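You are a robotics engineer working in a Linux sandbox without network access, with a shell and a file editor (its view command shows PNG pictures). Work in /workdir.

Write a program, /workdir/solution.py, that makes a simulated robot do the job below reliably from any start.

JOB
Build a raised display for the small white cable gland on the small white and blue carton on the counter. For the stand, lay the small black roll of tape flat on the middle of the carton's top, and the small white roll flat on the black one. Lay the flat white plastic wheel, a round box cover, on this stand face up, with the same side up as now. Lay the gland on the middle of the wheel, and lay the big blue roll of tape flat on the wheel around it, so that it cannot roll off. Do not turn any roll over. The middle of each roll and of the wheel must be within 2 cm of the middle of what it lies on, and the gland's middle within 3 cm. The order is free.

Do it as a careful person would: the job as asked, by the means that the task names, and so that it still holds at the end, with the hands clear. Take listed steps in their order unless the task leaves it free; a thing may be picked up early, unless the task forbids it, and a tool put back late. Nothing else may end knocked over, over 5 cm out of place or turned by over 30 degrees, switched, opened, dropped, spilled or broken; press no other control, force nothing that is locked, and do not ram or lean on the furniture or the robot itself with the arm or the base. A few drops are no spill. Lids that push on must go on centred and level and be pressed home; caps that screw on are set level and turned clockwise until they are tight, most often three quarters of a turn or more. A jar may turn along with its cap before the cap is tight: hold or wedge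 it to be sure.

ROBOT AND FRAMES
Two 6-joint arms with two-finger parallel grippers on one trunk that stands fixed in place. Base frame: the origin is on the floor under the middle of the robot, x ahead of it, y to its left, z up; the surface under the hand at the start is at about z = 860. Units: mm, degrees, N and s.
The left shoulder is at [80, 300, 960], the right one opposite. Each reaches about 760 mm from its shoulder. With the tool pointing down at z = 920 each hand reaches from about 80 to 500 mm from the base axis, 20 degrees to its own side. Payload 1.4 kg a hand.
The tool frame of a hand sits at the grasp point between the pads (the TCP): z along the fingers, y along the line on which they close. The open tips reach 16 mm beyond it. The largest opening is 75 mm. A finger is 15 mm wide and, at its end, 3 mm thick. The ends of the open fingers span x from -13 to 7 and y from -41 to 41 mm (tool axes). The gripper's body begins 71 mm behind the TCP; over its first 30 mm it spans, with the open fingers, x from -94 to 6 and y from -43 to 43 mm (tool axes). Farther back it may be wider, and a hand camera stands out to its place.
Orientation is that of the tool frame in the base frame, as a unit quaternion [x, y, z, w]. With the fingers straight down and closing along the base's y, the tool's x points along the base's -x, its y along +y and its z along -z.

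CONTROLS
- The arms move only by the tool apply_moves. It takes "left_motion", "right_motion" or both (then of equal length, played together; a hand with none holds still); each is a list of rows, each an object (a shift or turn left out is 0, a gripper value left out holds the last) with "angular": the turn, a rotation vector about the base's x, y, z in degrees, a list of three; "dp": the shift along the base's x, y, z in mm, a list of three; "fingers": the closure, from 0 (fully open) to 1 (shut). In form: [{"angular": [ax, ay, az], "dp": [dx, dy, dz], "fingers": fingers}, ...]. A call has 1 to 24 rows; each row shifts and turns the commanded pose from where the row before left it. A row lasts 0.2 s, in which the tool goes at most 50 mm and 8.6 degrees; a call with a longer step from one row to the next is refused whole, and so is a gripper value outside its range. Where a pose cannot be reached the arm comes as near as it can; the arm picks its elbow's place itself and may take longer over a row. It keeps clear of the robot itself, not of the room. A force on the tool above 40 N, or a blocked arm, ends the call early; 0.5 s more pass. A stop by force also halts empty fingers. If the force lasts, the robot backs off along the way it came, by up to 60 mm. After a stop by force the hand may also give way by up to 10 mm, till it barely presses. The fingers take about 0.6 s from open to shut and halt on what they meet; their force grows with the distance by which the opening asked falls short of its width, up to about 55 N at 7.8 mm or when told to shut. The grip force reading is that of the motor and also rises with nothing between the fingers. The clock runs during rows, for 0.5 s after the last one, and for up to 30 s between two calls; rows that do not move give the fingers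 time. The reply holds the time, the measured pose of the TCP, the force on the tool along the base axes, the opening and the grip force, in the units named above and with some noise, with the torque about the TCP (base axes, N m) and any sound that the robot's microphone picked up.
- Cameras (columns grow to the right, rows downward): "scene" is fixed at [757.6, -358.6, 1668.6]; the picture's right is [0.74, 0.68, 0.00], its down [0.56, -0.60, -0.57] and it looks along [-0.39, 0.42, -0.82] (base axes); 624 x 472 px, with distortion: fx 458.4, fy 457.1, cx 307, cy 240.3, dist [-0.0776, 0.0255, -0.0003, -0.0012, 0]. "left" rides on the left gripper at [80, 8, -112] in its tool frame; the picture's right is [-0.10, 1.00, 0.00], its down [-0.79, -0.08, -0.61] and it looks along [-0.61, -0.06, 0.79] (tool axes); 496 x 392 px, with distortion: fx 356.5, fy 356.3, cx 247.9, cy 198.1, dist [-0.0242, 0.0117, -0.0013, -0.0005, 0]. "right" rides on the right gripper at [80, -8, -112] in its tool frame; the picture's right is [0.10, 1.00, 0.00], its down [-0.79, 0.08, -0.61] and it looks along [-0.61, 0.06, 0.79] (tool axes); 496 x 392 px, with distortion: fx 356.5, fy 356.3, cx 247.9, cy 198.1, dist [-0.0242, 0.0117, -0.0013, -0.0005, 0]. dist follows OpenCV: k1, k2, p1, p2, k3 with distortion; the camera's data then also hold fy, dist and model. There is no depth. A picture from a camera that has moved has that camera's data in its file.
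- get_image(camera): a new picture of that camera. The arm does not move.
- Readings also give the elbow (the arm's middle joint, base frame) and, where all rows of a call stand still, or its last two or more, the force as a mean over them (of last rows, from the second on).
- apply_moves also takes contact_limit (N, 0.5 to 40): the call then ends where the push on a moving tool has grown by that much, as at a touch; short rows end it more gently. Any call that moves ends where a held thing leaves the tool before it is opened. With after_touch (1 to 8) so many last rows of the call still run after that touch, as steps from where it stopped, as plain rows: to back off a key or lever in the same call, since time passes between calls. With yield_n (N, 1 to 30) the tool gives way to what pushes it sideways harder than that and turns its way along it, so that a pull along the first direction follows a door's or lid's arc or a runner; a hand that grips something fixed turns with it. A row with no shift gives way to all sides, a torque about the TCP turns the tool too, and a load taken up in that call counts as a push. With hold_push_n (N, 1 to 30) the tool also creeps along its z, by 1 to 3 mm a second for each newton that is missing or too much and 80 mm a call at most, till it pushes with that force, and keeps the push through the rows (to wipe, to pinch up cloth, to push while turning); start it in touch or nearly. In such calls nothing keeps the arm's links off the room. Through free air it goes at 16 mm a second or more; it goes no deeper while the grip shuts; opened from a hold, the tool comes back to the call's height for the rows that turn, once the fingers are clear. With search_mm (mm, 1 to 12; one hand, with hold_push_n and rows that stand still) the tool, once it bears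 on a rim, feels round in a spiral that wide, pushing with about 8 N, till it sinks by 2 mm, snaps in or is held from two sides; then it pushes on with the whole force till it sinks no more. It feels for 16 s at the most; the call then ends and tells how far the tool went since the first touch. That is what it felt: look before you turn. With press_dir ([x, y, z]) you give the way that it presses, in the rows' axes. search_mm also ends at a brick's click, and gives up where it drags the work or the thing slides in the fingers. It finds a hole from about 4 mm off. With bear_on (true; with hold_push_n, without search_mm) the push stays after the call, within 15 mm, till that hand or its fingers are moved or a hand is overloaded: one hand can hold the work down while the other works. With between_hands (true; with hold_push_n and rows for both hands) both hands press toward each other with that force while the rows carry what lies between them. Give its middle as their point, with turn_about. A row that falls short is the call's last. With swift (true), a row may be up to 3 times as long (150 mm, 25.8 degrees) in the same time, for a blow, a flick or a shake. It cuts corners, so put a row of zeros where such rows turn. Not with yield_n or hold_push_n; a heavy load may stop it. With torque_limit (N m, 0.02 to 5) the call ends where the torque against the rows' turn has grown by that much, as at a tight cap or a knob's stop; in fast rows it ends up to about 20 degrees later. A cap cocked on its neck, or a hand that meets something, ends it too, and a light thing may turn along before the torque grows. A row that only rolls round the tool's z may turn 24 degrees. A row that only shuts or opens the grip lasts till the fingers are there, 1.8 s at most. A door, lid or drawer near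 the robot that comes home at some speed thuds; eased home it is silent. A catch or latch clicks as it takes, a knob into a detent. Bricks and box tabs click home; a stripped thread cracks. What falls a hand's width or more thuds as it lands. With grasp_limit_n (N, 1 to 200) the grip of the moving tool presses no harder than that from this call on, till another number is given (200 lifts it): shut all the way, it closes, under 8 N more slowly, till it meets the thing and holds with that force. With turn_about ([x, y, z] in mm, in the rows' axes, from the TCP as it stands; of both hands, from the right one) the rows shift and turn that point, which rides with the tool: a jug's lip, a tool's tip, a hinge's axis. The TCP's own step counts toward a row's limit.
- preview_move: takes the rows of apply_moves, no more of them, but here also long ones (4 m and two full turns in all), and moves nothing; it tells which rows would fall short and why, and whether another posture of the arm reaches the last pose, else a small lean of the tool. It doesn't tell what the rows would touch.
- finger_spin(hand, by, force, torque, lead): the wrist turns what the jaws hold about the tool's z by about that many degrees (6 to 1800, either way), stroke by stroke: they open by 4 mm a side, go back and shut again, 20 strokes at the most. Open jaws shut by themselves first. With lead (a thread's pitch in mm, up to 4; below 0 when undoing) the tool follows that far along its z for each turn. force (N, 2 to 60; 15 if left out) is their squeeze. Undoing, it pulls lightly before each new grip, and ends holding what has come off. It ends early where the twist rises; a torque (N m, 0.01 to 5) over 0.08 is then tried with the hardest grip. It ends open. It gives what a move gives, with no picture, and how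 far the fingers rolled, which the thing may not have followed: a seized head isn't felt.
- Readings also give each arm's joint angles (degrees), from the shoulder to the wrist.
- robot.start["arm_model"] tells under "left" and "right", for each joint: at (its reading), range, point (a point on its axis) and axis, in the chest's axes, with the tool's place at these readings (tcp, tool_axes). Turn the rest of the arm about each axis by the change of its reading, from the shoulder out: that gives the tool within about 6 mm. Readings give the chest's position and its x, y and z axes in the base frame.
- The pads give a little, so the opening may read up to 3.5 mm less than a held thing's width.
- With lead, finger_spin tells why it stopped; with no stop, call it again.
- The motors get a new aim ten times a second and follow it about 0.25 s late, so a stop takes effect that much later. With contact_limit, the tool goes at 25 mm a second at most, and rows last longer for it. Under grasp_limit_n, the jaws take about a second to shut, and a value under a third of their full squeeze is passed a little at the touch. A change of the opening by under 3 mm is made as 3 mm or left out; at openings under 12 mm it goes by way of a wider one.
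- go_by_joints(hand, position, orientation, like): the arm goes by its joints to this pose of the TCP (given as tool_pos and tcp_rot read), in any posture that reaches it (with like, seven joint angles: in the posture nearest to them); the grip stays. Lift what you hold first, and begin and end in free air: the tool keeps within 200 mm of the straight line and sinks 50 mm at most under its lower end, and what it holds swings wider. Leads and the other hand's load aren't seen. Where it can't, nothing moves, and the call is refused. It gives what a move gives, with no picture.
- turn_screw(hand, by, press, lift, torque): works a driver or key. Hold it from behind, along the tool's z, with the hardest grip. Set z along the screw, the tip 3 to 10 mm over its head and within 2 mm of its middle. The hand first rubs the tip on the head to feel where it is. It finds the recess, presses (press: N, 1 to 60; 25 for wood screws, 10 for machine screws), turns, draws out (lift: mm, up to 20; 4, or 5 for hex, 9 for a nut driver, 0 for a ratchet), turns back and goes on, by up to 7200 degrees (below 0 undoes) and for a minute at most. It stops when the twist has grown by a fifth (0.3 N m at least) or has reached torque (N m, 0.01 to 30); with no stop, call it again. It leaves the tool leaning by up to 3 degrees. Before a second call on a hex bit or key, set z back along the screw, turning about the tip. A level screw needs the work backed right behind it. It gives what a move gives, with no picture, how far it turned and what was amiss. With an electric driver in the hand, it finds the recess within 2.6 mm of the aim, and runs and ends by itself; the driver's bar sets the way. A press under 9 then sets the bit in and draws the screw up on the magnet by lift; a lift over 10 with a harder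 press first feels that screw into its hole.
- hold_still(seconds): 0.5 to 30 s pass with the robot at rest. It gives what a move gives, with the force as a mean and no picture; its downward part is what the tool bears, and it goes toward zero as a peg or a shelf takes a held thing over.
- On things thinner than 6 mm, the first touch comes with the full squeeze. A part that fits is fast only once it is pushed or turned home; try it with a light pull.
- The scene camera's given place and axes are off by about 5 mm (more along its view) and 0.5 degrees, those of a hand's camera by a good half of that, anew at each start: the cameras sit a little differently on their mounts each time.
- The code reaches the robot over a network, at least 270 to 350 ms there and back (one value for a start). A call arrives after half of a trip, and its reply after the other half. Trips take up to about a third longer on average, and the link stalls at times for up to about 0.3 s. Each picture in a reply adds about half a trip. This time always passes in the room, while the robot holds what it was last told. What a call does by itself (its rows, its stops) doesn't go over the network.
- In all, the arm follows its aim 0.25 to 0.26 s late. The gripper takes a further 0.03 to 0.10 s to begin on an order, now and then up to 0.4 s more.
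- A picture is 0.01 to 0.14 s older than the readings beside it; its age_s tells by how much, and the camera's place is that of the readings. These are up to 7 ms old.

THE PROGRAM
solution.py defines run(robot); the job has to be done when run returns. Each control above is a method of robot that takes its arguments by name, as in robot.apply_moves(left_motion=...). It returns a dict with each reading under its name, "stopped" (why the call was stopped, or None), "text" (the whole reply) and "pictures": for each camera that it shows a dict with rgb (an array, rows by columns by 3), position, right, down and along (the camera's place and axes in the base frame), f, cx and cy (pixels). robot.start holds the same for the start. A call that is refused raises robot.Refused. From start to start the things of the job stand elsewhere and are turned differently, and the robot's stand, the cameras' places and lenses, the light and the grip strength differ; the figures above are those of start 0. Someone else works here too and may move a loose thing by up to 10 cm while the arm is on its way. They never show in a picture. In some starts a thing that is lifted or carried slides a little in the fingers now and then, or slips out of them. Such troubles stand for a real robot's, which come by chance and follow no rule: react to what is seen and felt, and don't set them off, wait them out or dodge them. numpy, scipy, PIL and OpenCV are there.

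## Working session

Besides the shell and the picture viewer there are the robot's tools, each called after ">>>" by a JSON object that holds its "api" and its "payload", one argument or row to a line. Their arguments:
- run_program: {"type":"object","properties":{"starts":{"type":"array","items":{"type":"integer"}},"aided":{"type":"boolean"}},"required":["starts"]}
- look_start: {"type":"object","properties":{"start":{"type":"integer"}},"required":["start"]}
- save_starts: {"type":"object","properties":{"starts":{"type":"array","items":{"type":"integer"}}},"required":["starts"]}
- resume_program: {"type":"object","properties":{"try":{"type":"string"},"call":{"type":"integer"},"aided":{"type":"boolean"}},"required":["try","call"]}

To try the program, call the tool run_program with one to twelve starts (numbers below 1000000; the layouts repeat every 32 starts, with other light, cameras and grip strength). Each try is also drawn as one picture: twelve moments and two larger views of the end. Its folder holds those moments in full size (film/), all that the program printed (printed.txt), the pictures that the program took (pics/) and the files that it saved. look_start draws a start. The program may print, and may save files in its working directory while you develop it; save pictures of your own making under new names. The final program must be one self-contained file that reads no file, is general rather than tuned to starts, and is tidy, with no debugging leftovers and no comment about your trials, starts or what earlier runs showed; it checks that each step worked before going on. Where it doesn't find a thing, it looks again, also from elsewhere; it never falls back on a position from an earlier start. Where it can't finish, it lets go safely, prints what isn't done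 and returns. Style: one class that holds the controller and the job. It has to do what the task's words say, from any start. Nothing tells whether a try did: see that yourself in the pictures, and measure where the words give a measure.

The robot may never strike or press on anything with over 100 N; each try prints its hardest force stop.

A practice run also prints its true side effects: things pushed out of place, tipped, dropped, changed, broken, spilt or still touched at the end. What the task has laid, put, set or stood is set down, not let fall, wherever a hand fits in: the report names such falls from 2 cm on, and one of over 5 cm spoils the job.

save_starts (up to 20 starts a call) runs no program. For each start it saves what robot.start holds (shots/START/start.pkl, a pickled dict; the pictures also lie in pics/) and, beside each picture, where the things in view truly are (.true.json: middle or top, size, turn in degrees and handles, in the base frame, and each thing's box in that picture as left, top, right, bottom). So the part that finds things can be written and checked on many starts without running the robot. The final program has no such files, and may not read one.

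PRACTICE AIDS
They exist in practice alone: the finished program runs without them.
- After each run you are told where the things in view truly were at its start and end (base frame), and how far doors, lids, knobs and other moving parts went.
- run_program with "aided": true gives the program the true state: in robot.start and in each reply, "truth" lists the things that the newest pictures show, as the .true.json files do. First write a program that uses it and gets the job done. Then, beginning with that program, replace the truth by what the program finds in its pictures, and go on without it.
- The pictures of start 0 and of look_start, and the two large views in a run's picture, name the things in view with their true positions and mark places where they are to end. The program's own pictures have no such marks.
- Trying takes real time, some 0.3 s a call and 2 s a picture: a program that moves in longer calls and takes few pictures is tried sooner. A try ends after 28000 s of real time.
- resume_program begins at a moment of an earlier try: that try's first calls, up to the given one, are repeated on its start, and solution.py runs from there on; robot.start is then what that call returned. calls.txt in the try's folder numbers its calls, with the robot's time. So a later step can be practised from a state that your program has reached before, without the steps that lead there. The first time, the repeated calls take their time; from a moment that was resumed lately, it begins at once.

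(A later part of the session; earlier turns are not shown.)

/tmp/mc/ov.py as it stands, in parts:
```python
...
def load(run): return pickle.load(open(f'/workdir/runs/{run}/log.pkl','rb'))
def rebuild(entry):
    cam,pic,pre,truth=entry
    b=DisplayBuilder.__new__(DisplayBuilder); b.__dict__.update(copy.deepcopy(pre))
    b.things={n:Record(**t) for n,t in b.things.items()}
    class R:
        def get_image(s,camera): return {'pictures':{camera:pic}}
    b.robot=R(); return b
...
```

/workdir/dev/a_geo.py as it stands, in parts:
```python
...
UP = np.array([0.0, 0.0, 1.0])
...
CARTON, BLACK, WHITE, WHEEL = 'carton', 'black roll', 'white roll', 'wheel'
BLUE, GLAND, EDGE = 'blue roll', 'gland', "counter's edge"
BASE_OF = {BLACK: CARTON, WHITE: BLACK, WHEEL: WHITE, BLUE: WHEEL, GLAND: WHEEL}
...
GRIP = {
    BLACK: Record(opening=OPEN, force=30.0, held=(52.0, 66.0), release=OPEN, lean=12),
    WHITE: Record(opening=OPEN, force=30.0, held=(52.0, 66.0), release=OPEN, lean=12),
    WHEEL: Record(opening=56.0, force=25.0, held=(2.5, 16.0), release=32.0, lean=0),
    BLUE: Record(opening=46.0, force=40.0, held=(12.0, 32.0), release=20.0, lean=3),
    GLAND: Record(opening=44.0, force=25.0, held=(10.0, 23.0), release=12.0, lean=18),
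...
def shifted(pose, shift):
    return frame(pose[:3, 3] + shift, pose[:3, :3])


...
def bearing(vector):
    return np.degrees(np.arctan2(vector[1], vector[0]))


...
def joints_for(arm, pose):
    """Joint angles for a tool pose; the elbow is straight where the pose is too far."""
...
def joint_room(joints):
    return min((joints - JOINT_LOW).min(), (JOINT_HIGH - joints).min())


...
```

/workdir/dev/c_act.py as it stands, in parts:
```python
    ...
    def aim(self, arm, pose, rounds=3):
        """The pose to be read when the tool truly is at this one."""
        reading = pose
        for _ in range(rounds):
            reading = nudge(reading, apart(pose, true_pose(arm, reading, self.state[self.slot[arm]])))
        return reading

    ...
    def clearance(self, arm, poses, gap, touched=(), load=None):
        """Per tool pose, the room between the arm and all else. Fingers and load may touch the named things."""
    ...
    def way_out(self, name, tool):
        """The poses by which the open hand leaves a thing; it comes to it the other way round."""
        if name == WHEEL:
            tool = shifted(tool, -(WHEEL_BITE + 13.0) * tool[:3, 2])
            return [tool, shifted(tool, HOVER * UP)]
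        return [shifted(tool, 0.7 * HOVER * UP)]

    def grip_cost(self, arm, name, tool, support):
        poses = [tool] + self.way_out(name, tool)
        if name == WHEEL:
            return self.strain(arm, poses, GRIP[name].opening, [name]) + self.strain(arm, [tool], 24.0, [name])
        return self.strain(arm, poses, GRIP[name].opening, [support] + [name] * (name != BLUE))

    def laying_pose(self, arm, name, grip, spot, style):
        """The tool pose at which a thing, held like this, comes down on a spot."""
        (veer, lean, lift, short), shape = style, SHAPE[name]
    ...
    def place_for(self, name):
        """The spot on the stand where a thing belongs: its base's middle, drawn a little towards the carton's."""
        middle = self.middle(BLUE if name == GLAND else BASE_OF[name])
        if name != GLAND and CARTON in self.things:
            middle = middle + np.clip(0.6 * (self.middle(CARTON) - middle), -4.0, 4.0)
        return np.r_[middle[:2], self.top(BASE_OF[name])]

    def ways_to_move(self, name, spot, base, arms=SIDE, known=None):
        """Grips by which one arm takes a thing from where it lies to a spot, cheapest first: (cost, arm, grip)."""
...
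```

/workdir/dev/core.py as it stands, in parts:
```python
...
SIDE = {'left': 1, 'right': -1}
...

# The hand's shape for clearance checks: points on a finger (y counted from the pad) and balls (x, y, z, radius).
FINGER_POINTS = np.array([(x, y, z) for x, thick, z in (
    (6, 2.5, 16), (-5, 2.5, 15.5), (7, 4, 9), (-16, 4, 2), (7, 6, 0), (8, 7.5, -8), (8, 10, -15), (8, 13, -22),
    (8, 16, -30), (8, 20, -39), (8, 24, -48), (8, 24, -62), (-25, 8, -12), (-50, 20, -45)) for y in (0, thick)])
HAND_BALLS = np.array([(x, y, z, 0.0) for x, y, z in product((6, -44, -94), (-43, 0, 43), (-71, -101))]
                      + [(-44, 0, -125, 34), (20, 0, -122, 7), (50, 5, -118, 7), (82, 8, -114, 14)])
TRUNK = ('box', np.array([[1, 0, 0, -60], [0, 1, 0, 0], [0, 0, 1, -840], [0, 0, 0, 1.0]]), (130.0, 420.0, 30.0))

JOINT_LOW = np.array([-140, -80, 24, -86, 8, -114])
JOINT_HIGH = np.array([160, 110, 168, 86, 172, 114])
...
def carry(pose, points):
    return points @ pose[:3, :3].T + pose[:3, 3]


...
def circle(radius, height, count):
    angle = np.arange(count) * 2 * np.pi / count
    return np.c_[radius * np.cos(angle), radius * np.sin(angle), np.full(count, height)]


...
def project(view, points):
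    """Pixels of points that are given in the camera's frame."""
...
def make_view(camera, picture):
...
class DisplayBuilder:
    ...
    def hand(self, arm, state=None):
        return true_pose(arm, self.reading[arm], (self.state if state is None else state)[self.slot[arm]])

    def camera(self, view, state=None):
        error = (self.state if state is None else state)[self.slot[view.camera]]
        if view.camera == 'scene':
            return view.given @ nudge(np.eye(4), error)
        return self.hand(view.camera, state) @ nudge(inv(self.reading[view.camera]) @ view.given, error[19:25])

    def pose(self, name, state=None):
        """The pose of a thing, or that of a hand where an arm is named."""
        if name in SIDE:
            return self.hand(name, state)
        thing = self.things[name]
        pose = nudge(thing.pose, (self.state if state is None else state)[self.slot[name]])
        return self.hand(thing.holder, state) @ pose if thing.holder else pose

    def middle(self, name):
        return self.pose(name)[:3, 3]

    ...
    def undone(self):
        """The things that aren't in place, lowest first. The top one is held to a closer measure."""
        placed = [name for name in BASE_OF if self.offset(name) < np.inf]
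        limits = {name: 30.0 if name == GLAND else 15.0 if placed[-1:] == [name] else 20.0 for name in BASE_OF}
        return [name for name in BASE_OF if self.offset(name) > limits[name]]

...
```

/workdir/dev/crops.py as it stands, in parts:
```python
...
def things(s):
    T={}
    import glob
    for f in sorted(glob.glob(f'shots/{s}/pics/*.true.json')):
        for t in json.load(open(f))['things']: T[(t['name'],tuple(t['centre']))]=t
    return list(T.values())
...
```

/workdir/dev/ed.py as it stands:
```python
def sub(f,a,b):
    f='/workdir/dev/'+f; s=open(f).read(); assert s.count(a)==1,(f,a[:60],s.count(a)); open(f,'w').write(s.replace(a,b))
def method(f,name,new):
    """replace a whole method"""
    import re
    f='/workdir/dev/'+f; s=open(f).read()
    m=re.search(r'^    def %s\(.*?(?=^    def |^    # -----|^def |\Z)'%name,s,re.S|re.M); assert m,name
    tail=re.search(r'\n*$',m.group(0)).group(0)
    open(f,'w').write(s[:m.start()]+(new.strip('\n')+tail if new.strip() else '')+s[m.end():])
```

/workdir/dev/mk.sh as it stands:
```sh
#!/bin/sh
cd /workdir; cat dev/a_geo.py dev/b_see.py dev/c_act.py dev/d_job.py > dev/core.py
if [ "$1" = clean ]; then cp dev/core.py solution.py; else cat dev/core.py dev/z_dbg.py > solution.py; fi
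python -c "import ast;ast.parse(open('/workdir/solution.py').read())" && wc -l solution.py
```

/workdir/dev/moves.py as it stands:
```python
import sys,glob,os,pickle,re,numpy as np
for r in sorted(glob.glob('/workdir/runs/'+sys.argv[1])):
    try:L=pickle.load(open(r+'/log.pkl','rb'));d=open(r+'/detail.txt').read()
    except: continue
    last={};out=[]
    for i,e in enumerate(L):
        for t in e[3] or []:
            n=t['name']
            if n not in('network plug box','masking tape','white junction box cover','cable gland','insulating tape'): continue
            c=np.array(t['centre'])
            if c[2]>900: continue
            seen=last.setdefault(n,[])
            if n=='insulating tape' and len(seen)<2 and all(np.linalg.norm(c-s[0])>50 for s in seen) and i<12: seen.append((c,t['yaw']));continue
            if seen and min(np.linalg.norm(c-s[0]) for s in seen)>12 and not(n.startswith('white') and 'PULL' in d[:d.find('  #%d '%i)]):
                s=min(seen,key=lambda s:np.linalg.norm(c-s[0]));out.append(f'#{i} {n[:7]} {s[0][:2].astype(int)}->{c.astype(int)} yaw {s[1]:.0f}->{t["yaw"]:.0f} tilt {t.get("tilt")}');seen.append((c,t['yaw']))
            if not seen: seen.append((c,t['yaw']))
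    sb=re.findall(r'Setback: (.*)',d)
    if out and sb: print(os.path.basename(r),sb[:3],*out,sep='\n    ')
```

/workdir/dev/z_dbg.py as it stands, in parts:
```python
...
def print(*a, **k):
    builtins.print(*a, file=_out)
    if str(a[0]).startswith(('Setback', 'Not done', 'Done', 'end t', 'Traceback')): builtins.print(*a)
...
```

```bash
cd /workdir; grep -n -A14 "PICK.*gland" runs/014_start10/detail.txt | cut -c1-200; cat dev/ov.py; grep -B3 -A8 "#42 " runs/017_start24/detail.txt | cut -c1-200;
```

```text
120:PICK c227 t426 gland left at [595.5 211.1 868.9] h4 p45
121-     settle z915 [-3.6  0.5  4.8] n1 [-0.7  0.7  1.1  0.   0.4  0.2] lead[ 3.3 -1.1 -4.5]
122-  #47 c230 l ca+.59/.4(-13,10,-0) gl+.69/.9(-20,10,-0) 0.4s
123-     settle z896 [ 4.  -1.  -4.2] n2 [ 0.5 -0.   0.5  0.1 -0.3 -0.2] lead[-4.1  0.3  4.9]
124-     settle z880 [-3.7  1.   5.6] n6 [-0.7  0.5 -3.6  0.1  0.4  0.1] lead[-1.   0.   2.4]
125-     gap 18.5 grip [10.4  0.   0.3]
126-     settle z1024 [-0.3  1.  11.6] n3 [-0.4 -0.1 -2.8 -0.  -0.  -0.1] lead[-0.9 -0.9  9.4]
127-  #48 c248 s ed+.88/.7 bu+.76/.5(-13,11,1) ca+.73/.4(-13,10,-0) wh+.78/.5(-13,11,1) 0.3s
128-  #49 c249 l bu+.89/.8(-13,11,1) gl+.66/1.0(-22,14,1) 0.4s
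129-     load 18.5 [ 2.3  0.7 -1.   1.6  1.6  1.3] sd [0.9 0.4 1.4 1.6 0.4 1.6]
130-     settle z1012 [-0.9  1.6  2.6] n2 [ 0.6 -0.5  1.1  0.  -0.4 -0. ] lead[-1.1 -1.5  5.5]
131-  #50 c253 s ed+.86/.7 bu+.74/.5(-13,11,1) ca+.74/.4(-13,10,-0) wh+.76/.5(-13,11,1) 0.3s
132-  #51 c254 l bu+.91/.8(-13,11,1) gl+.75/1.0(-24,15,2) 0.4s
133-     load 18.5 [ 3.5  0.7 -3.   1.6  2.6  1.3] sd [0.9 0.4 1.3 1.7 0.4 1.8]
134-     settle z1012 [-1.1  1.  -1.8] n1 [-0.5 -0.  -1.   0.1  0.  -0.1] lead[ 0.1 -2.3  7.9]
"""overlay: python dev/ov.py RUN idx idx ... -> viz/ov.png"""
import sys,pickle,copy; sys.path.insert(0,'/workdir/dev')
from core import *
np.set_printoptions(precision=1,suppress=True,linewidth=200)
def load(run): return pickle.load(open(f'/workdir/runs/{run}/log.pkl','rb'))
def rebuild(entry):
    cam,pic,pre,truth=entry
    b=DisplayBuilder.__new__(DisplayBuilder); b.__dict__.update(copy.deepcopy(pre))
    b.things={n:Record(**t) for n,t in b.things.items()}
    class R:
        def get_image(s,camera): return {'pictures':{camera:pic}}
    b.robot=R(); return b
def draw(b,v,pic,S=2,marks=True):
    im=cv2.resize(pic['rgb'][...,::-1].copy(),None,fx=S,fy=S,interpolation=cv2.INTER_CUBIC)
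    if not marks: return im
    C=inv(b.camera(v))
    def dots(P,c):
        for p in project(v,carry(C,P)): cv2.circle(im,(int((p[0]+.5)*S),int((p[1]+.5)*S)),1,c,-1)
    for n in b.things:
        m=b.model(v,n)
        if m: dots(carry(b.pose(n),m.points),(0,200,0) if n in v.seen else (0,0,255))
    if v.camera in SIDE:
        m=b.model(v,v.camera)
        if m: dots(carry(b.hand(v.camera),m.points),(0,255,255))
        dots(carry(b.hand(v.camera),np.vstack([(FINGER_POINTS+[0,b.gap[v.camera]/2,0])*[1,s,1] for s in(-1,1)])),(255,0,255))
    return im
if __name__=='__main__':
    L=load(sys.argv[1]);ims=[]
    for a in sys.argv[2:]:
        marks=not a.endswith('n');i=int(a.rstrip('n'))
        b=rebuild(L[i]);v=b.look(L[i][0]);im=draw(b,v,L[i][1],2,marks);cv2.putText(im,a,(5,25),0,.8,(0,0,255),2)
        ims.append(cv2.resize(im,(992,784),interpolation=cv2.INTER_AREA))
    if len(ims)%2 and len(ims)>1: ims.append(ims[0]*0)
    out=ims[0] if len(ims)==1 else np.vstack([np.hstack(ims[i:i+2]) for i in range(0,len(ims),2)])
    cv2.imwrite('/workdir/viz/ov.png',out)
     load 19.3 [ 2.3  1.4 -0.7  0.4  0.3 -0.5] sd [0.6 0.4 0.9 1.7 0.2 1.5]
     settle z995 [-1.4  0.6 -4.3] n4 [-0.1 -0.7  1.   0.1 -0.   0.1] lead[ 3.9  0.5 13.1]
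  #41 c188 s ed-.66/.7 bu+.82/.7(-9,4,0) ca+.80/.8(-9,6,-0) wh+.81/.6(-9,5,1) 0.3s
  #42 c189 r bu+.92/.6(-10,6,-0) wh+.87/.3(-9,5,1) gl+.64/.4(-10,7,-0) 0.5s
     load 19.3 [ 0.3  0.7 -2.   0.3 -0.1 -0.4] sd [0.6 0.4 0.9 1.8 0.2 1.7]
     settle z992 [0.2 0.2 5.3] n2 [ 0.3 -0.4 -0.6  0.2 -0.3 -0.2] lead[3.4 0.9 3.3]
     touch n8 [ 3.8  2.1  1.2  0.5 -1.2 -0.2] lead[ 0.3 -1.1 -4.9]
RELEASE c200 blue roll at [563.4  35.6 978.6] h33 p41
  #43 c204 r bu+.84/.6(-11,6,1) 0.1s
  #44 c207 s ed-.57/.7 bu+.86/1.0(-9,5,1) ca+.80/.8(-9,6,-0) wh+.80/.6(-12,4,1) gl+.60/.5(-18,7,-0) 0.3s
   obst [([800, 65], [159, 98, 70]), ([453, -385], [68, 184, 68])]
PICK c207 t383 gland left at [549.9 156.9 869.5] h-0 p45
```

```bash
cd /workdir; python - <<'E'
import sys;sys.path.insert(0,'dev')
from ov import *
L=load('019_start55')
ims=[]
for i in (10,17,46,53):
    im=L[i][1]['rgb'][:,:,::-1]
    ims.append(cv2.resize(im[60:290,290:520],(690,690),interpolation=cv2.INTER_CUBIC))
im=np.vstack([np.hstack(ims[:2]),np.hstack(ims[2:])])
im=(255*(im/255.)**0.6).astype(np.uint8)
cv2.imwrite('viz/a.png',im)
E
```

```text
(no output)
```

View /workdir/viz/a.png

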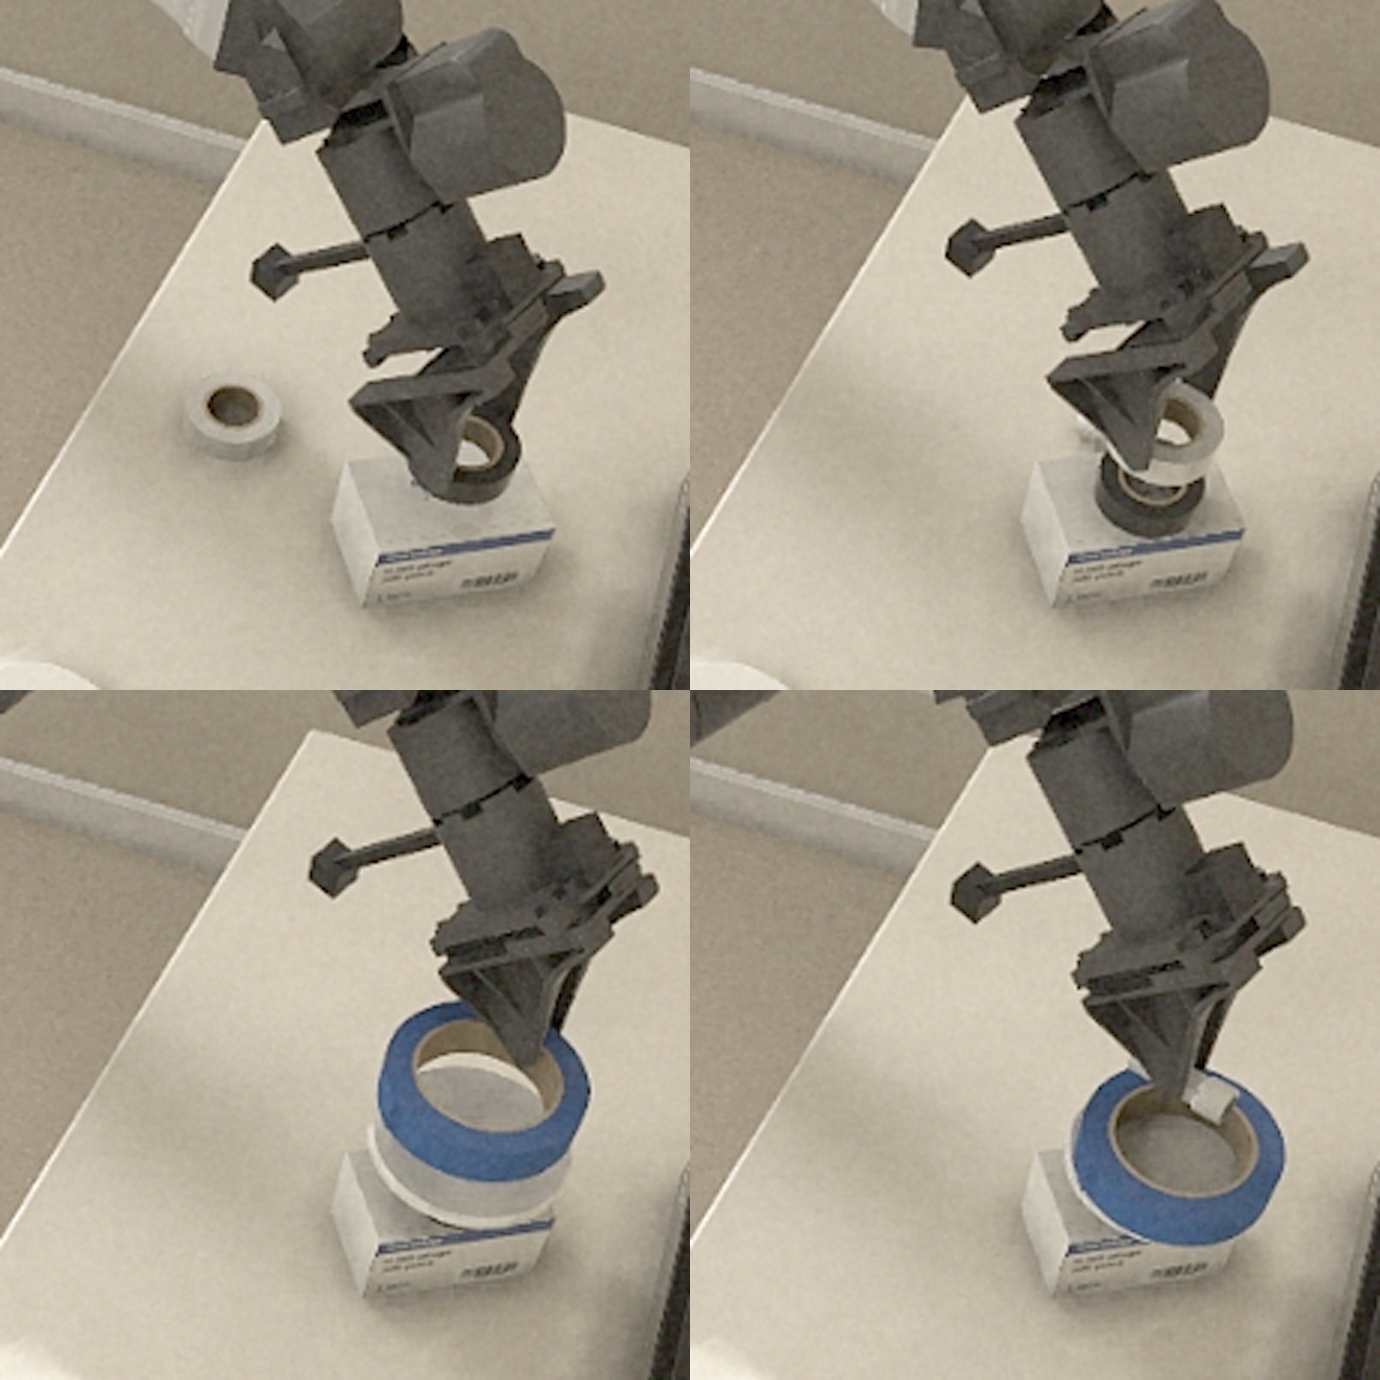

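```bash
cd /workdir; cat > dev/hand1.py <<'E'
import sys;sys.path.insert(0,'/workdir/dev')
from ov import *
def crop(run,i,arm,pts=None,S=5,W=150,marks=True):
    L=load(run) if isinstance(run,str) else run
    b=rebuild(L[i]);v=make_view('scene',L[i][1]);C=inv(b.camera(v));T=b.hand(arm)
    c=project(v,carry(C@T,np.array([[-30.,0,-60]])))[0];o=np.round(c-W/2).astype(int)
    im=cv2.copyMakeBorder(L[i][1]['rgb'][:,:,::-1],200,200,200,200,0)[o[1]+200:o[1]+W+200,o[0]+200:o[0]+W+200]
    im=cv2.resize((255*(im/255.)**0.55).astype(np.uint8),None,fx=S,fy=S,interpolation=cv2.INTER_CUBIC)
    g=b.gap[arm]
    def dots(P,col):
        for p in project(v,carry(C@T,np.array(P,float))): cv2.circle(im,tuple(np.round((p-o+.5)*S).astype(int).tolist()),3,col,-1)
    if marks:
        dots((FINGER_POINTS+[0,g/2,0]),(0,0,255));dots((FINGER_POINTS+[0,g/2,0])*[1,-1,1],(0,255,255));dots(HAND_BALLS[:,:3]*[1,SIDE[arm],1],(255,0,0))
    cv2.putText(im,f'{i} gap{g:.0f}',(5,20),0,.7,(0,0,255),2)
    return im,(v,C@T,o,S,g)
if __name__=='__main__':
    L=load('019_start55')
    ims=[crop(L,i,a)[0] for i,a in((10,'left'),(46,'left'),(32,'right'),(39,'right'))]
    cv2.imwrite('/workdir/viz/a.png',np.vstack([np.hstack(ims[:2]),np.hstack(ims[2:])]))
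E
python dev/hand1.py
```

```text
(no output)
```

View /workdir/viz/a.png

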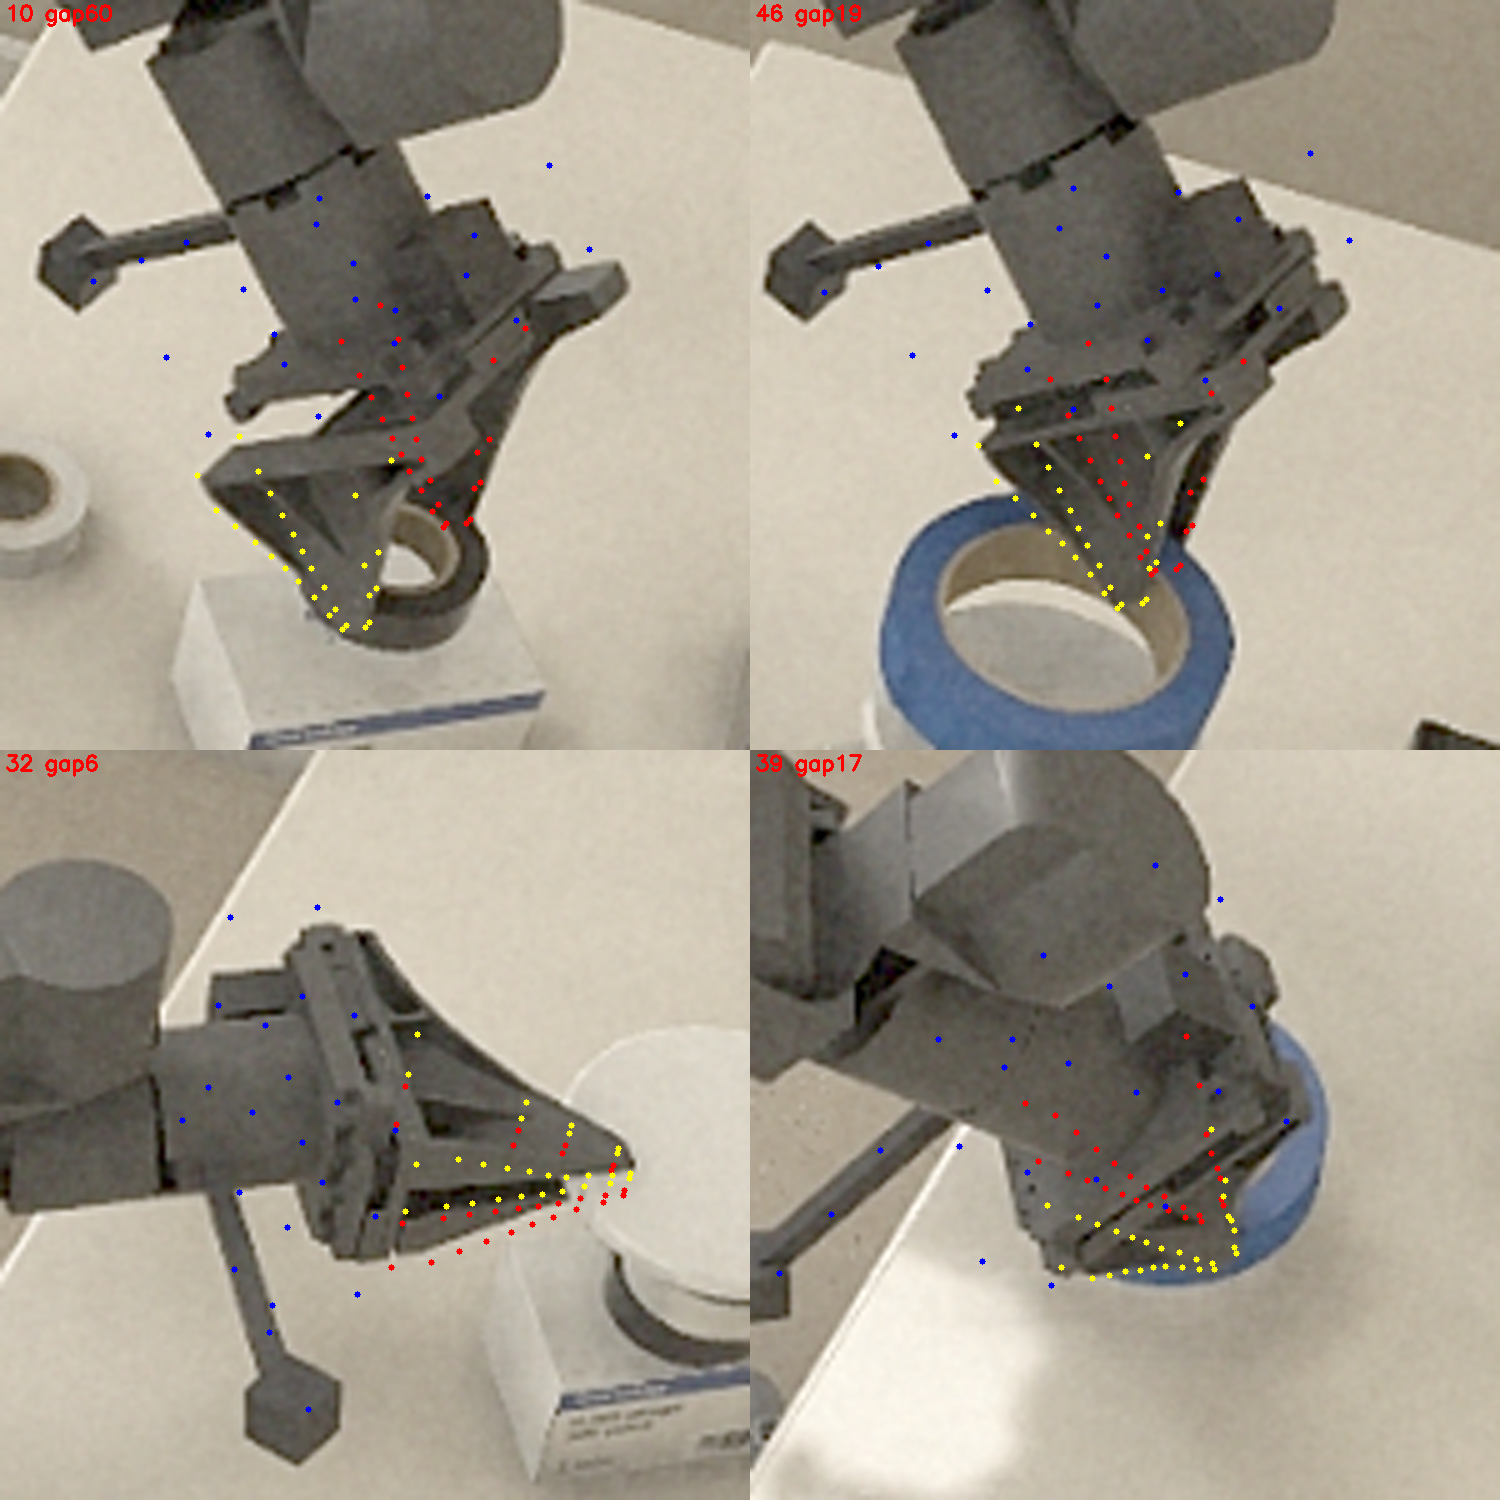

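```bash
cd /workdir/dev; python - <<'E'
from ed import *
sub('a_geo.py','''# The hand's shape for clearance checks: points on a finger (y counted from the pad) and balls (x, y, z, radius).
FINGER_POINTS = np.array([(x, y, z) for x, thick, z in (
    (6, 2.5, 16), (-5, 2.5, 15.5), (7, 4, 9), (-16, 4, 2), (7, 6, 0), (8, 7.5, -8), (8, 10, -15), (8, 13, -22),
    (8, 16, -30), (8, 20, -39), (8, 24, -48), (8, 24, -62), (-25, 8, -12), (-50, 20, -45)) for y in (0, thick)])
HAND_BALLS = np.array([(x, y, z, 0.0) for x, y, z in product((6, -44, -94), (-43, 0, 43), (-71, -101))]
                      + [(-44, 0, -125, 34), (20, 0, -122, 7), (50, 5, -118, 7), (82, 8, -114, 14)])
''','''# The hand's shape for clearance checks: points on a finger (y counted from the pad) and balls (x, y, z, radius).
FINGER_SECTIONS = ((-5, 6, 2.5, 16), (-10, 7, 4, 9), (-17, 7, 6, 0), (-22, 8, 7.5, -8), (-27, 8, 10, -15),
                   (-33, 8, 13, -22), (-40, 8, 16, -30), (-49, 8, 20, -39), (-64, 8, 24, -48), (-90, 8, 24, -60))
FINGER_POINTS = np.array([point for back, front, thick, z in FINGER_SECTIONS for point in [(back, 0, z), (front, 0, z)]
                          + [(x, thick, z) for x in np.linspace(back, front, (front - back) // 20 + 2)]])
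HAND_BALLS = np.array([(x, y, z, 0.0) for x, y, z in product(range(6, -95, -20), (-43, -15, 15, 43), (-71, -86))
                       if x in (6, -94) or abs(y) == 43] + [(-78, 0, -100, 16), (-44, 0, -105, 34), (-44, 0, -135, 34)]
                      + [(x, x / 10, -126 + x / 10, 7) for x in (5, 25, 45, 65)] + [(84, 8, -116, 15)])
''')
E
./mk.sh; python hand1.py; python -c "
from core import *
print(len(FINGER_POINTS),len(HAND_BALLS))"; python moves.py '0*' | grep -v "^0" | grep -v "86[0-9]\] yaw.*xx" | cut -c1-110 | head -70
```

```text
1460 solution.py
56 40
    ["the black roll wasn't where it had been seen.", "no way was found to draw the wheel to the counter's edg
    #9 insulat [474  46]->[487 114 869] yaw -146->-145 tilt 0
    ['the black roll slipped out of the fingers.', 'the white roll slipped out of the fingers.']
    #19 insulat [441 287]->[501 230 869] yaw 130->130 tilt 0
    ["the black roll wasn't where it had been seen."]
    #9 insulat [464  17]->[538  -8 869] yaw -32->-28 tilt 0
    ['the blue roll slipped out of the fingers.']
    #41 masking [ 620 -229]->[468   6 881] yaw 83->116 tilt 5
    ["the black roll wasn't where it had been seen."]
    #10 insulat [470  72]->[545 132 869] yaw -75->-75 tilt 0
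    ["the black roll wasn't where it had been seen."]
    #9 insulat [489  53]->[512 131 869] yaw -82->-82 tilt 0
    ["the white roll wasn't where it had been seen."]
    #16 insulat [494 261]->[565 307 869] yaw -76->-77 tilt 0
    ["the black roll wasn't where it had been seen."]
    #10 insulat [421  59]->[466 128 869] yaw 21->21 tilt 0
```

View /workdir/viz/a.png

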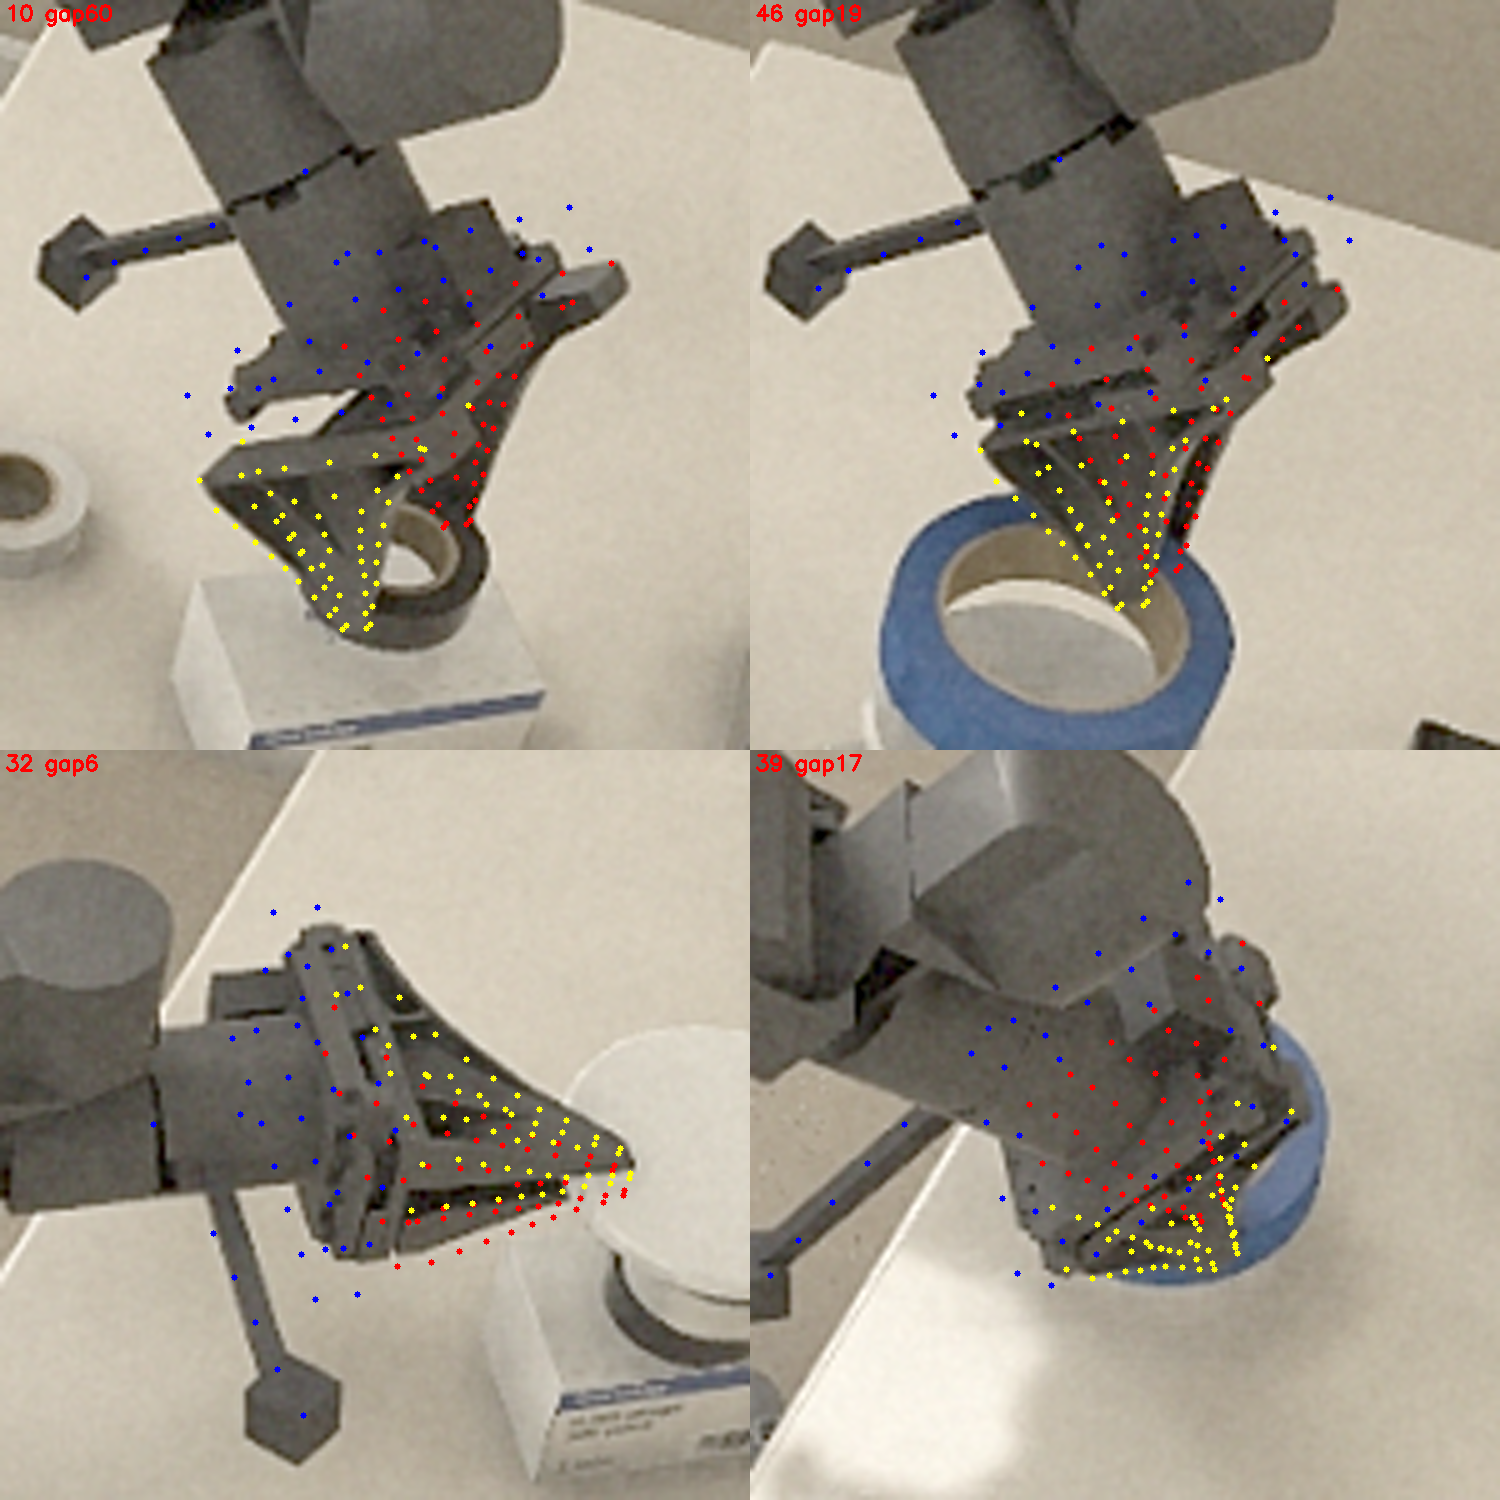

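```bash
cd /workdir/dev; python - <<'E'
from ed import *
sub('a_geo.py','''FINGER_SECTIONS = ((-5, 6, 2.5, 16), (-10, 7, 4, 9), (-17, 7, 6, 0), (-22, 8, 7.5, -8), (-27, 8, 10, -15),
                   (-33, 8, 13, -22), (-40, 8, 16, -30), (-49, 8, 20, -39), (-64, 8, 24, -48), (-90, 8, 24, -60))
''','''FINGER_SECTIONS = ((-5, 6, 2.5, 16), (-10, 7, 4, 9), (-17, 7, 6, 0), (-22, 8, 7.5, -8), (-27, 8, 10, -15),
                   (-33, 8, 13, -22), (-41, 8, 16, -30), (-53, 8, 20, -39), (-72, 8, 24, -48), (-91, 8, 24, -55),
                   (-91, 8, 24, -66))
''')
sub('a_geo.py',"# The hand's shape for clearance checks: points on a finger (y counted from the pad) and balls (x, y, z, radius).\n",
"# The hand's shape for clearance checks: cuts through a finger (from x, to x, thickness, z), points on it (y counted\n# from the pad) and balls (x, y, z, radius).\n")
method('c_act.py','strain','''
    def strain(self, arm, poses, gap, touched=(), load=None, passed=()):
        """The cost of using these tool poses and of passing by those; infinite where one is too far or collides."""
        if min(joint_room(joints_for(arm, pose)) for pose in poses) < -14:
            return np.inf
        slack = min(joint_room(joints_for(arm, self.aim(arm, pose, 1))) for pose in poses)
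        room = self.clearance(arm, [*poses, *passed], gap, touched, load).min() if slack > 0 else -1.0
        return 0.25 * max(12.0 - slack, 0) + 0.4 * max(14.0 - room, 0) if room > 2.5 else np.inf
''')
method('c_act.py','grip_cost','''
    def grip_cost(self, arm, name, tool, support):
        poses, gap = [tool] + self.way_out(name, tool), GRIP[name].opening
        if name == WHEEL:
            return self.strain(arm, poses, gap, [name]) + self.strain(arm, [tool], 24.0, [name])
        column = [shifted(tool, height * UP) for height in (50.0, 75.0, 100.0)]
        return self.strain(arm, poses, gap, [support] + [name] * (name != BLUE), passed=column)
''')
E
./mk.sh; cat > g1.py <<'E'
import sys,glob,os,time; sys.path.insert(0,'/workdir/dev')
from ov import *
for r in sorted(glob.glob('/workdir/runs/01[4679]*')):
    L=load(os.path.basename(r)); done=set()
    for e in L:
        b=rebuild(e)
        if b.calibrated and len(b.things)==7 and not any(t.holder for t in b.things.values()) and b.undone() and b.undone()[0] not in b.handled|done|{WHEEL}:
            n=b.undone()[0]; done.add(n); d=norm((b.middle(n)-b.middle(CARTON))[:2])
            if d>160 or (n in(BLACK,WHITE) and d>126): continue
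            t0=time.time();w=b.ways_to_move(n,b.place_for(n),BASE_OF[n])
            if w:
                c,arm,g=w[0];T=b.pose(n)@g
                room=b.clearance(arm,[shifted(T,h*UP) for h in range(0,130,10)],GRIP[n].opening,[n,EDGE])
                print(os.path.basename(r),n,'d%.0f cost %.1f'%(d,c),arm,'h%.0f p%.0f'%(bearing(T[:,2]),-np.degrees(np.arcsin(T[2,2]))),'room %.0f'%room.min(),'%.1fs'%(time.time()-t0))
            else: print(os.path.basename(r),n,'d%.0f'%d,'none')
E
python g1.py
```

```text
1463 solution.py
014_start10 gland d123 cost 5.7 left h4 p45 room 9 1.6s
014_start4 black roll d124 cost 3.3 left h-29 p39 room 12 1.1s
014_start6 gland d151 cost 3.8 left h13 p45 room 27 1.3s
014_start8 gland d138 cost 7.0 right h-0 p42 room 20 3.4s
016_start13 gland d119 cost 5.7 left h-0 p45 room 8 1.2s
016_start14 gland d160 cost 7.8 left h-1 p42 room 20 2.4s
016_start17 black roll d123 cost 0.0 left h-21 p45 room 56 0.0s
016_start17 gland d136 cost 3.4 left h-1 p45 room 26 1.2s
016_start21 gland d104 cost 14.8 left h-0 p37 room 6 1.5s
017_start24 gland d123 cost 3.8 left h-0 p45 room 19 1.6s
017_start27 black roll d111 cost 0.0 right h33 p45 room 23 0.1s
019_start55 gland d88 cost 17.2 left h-24 p37 room 4 0.6s
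```

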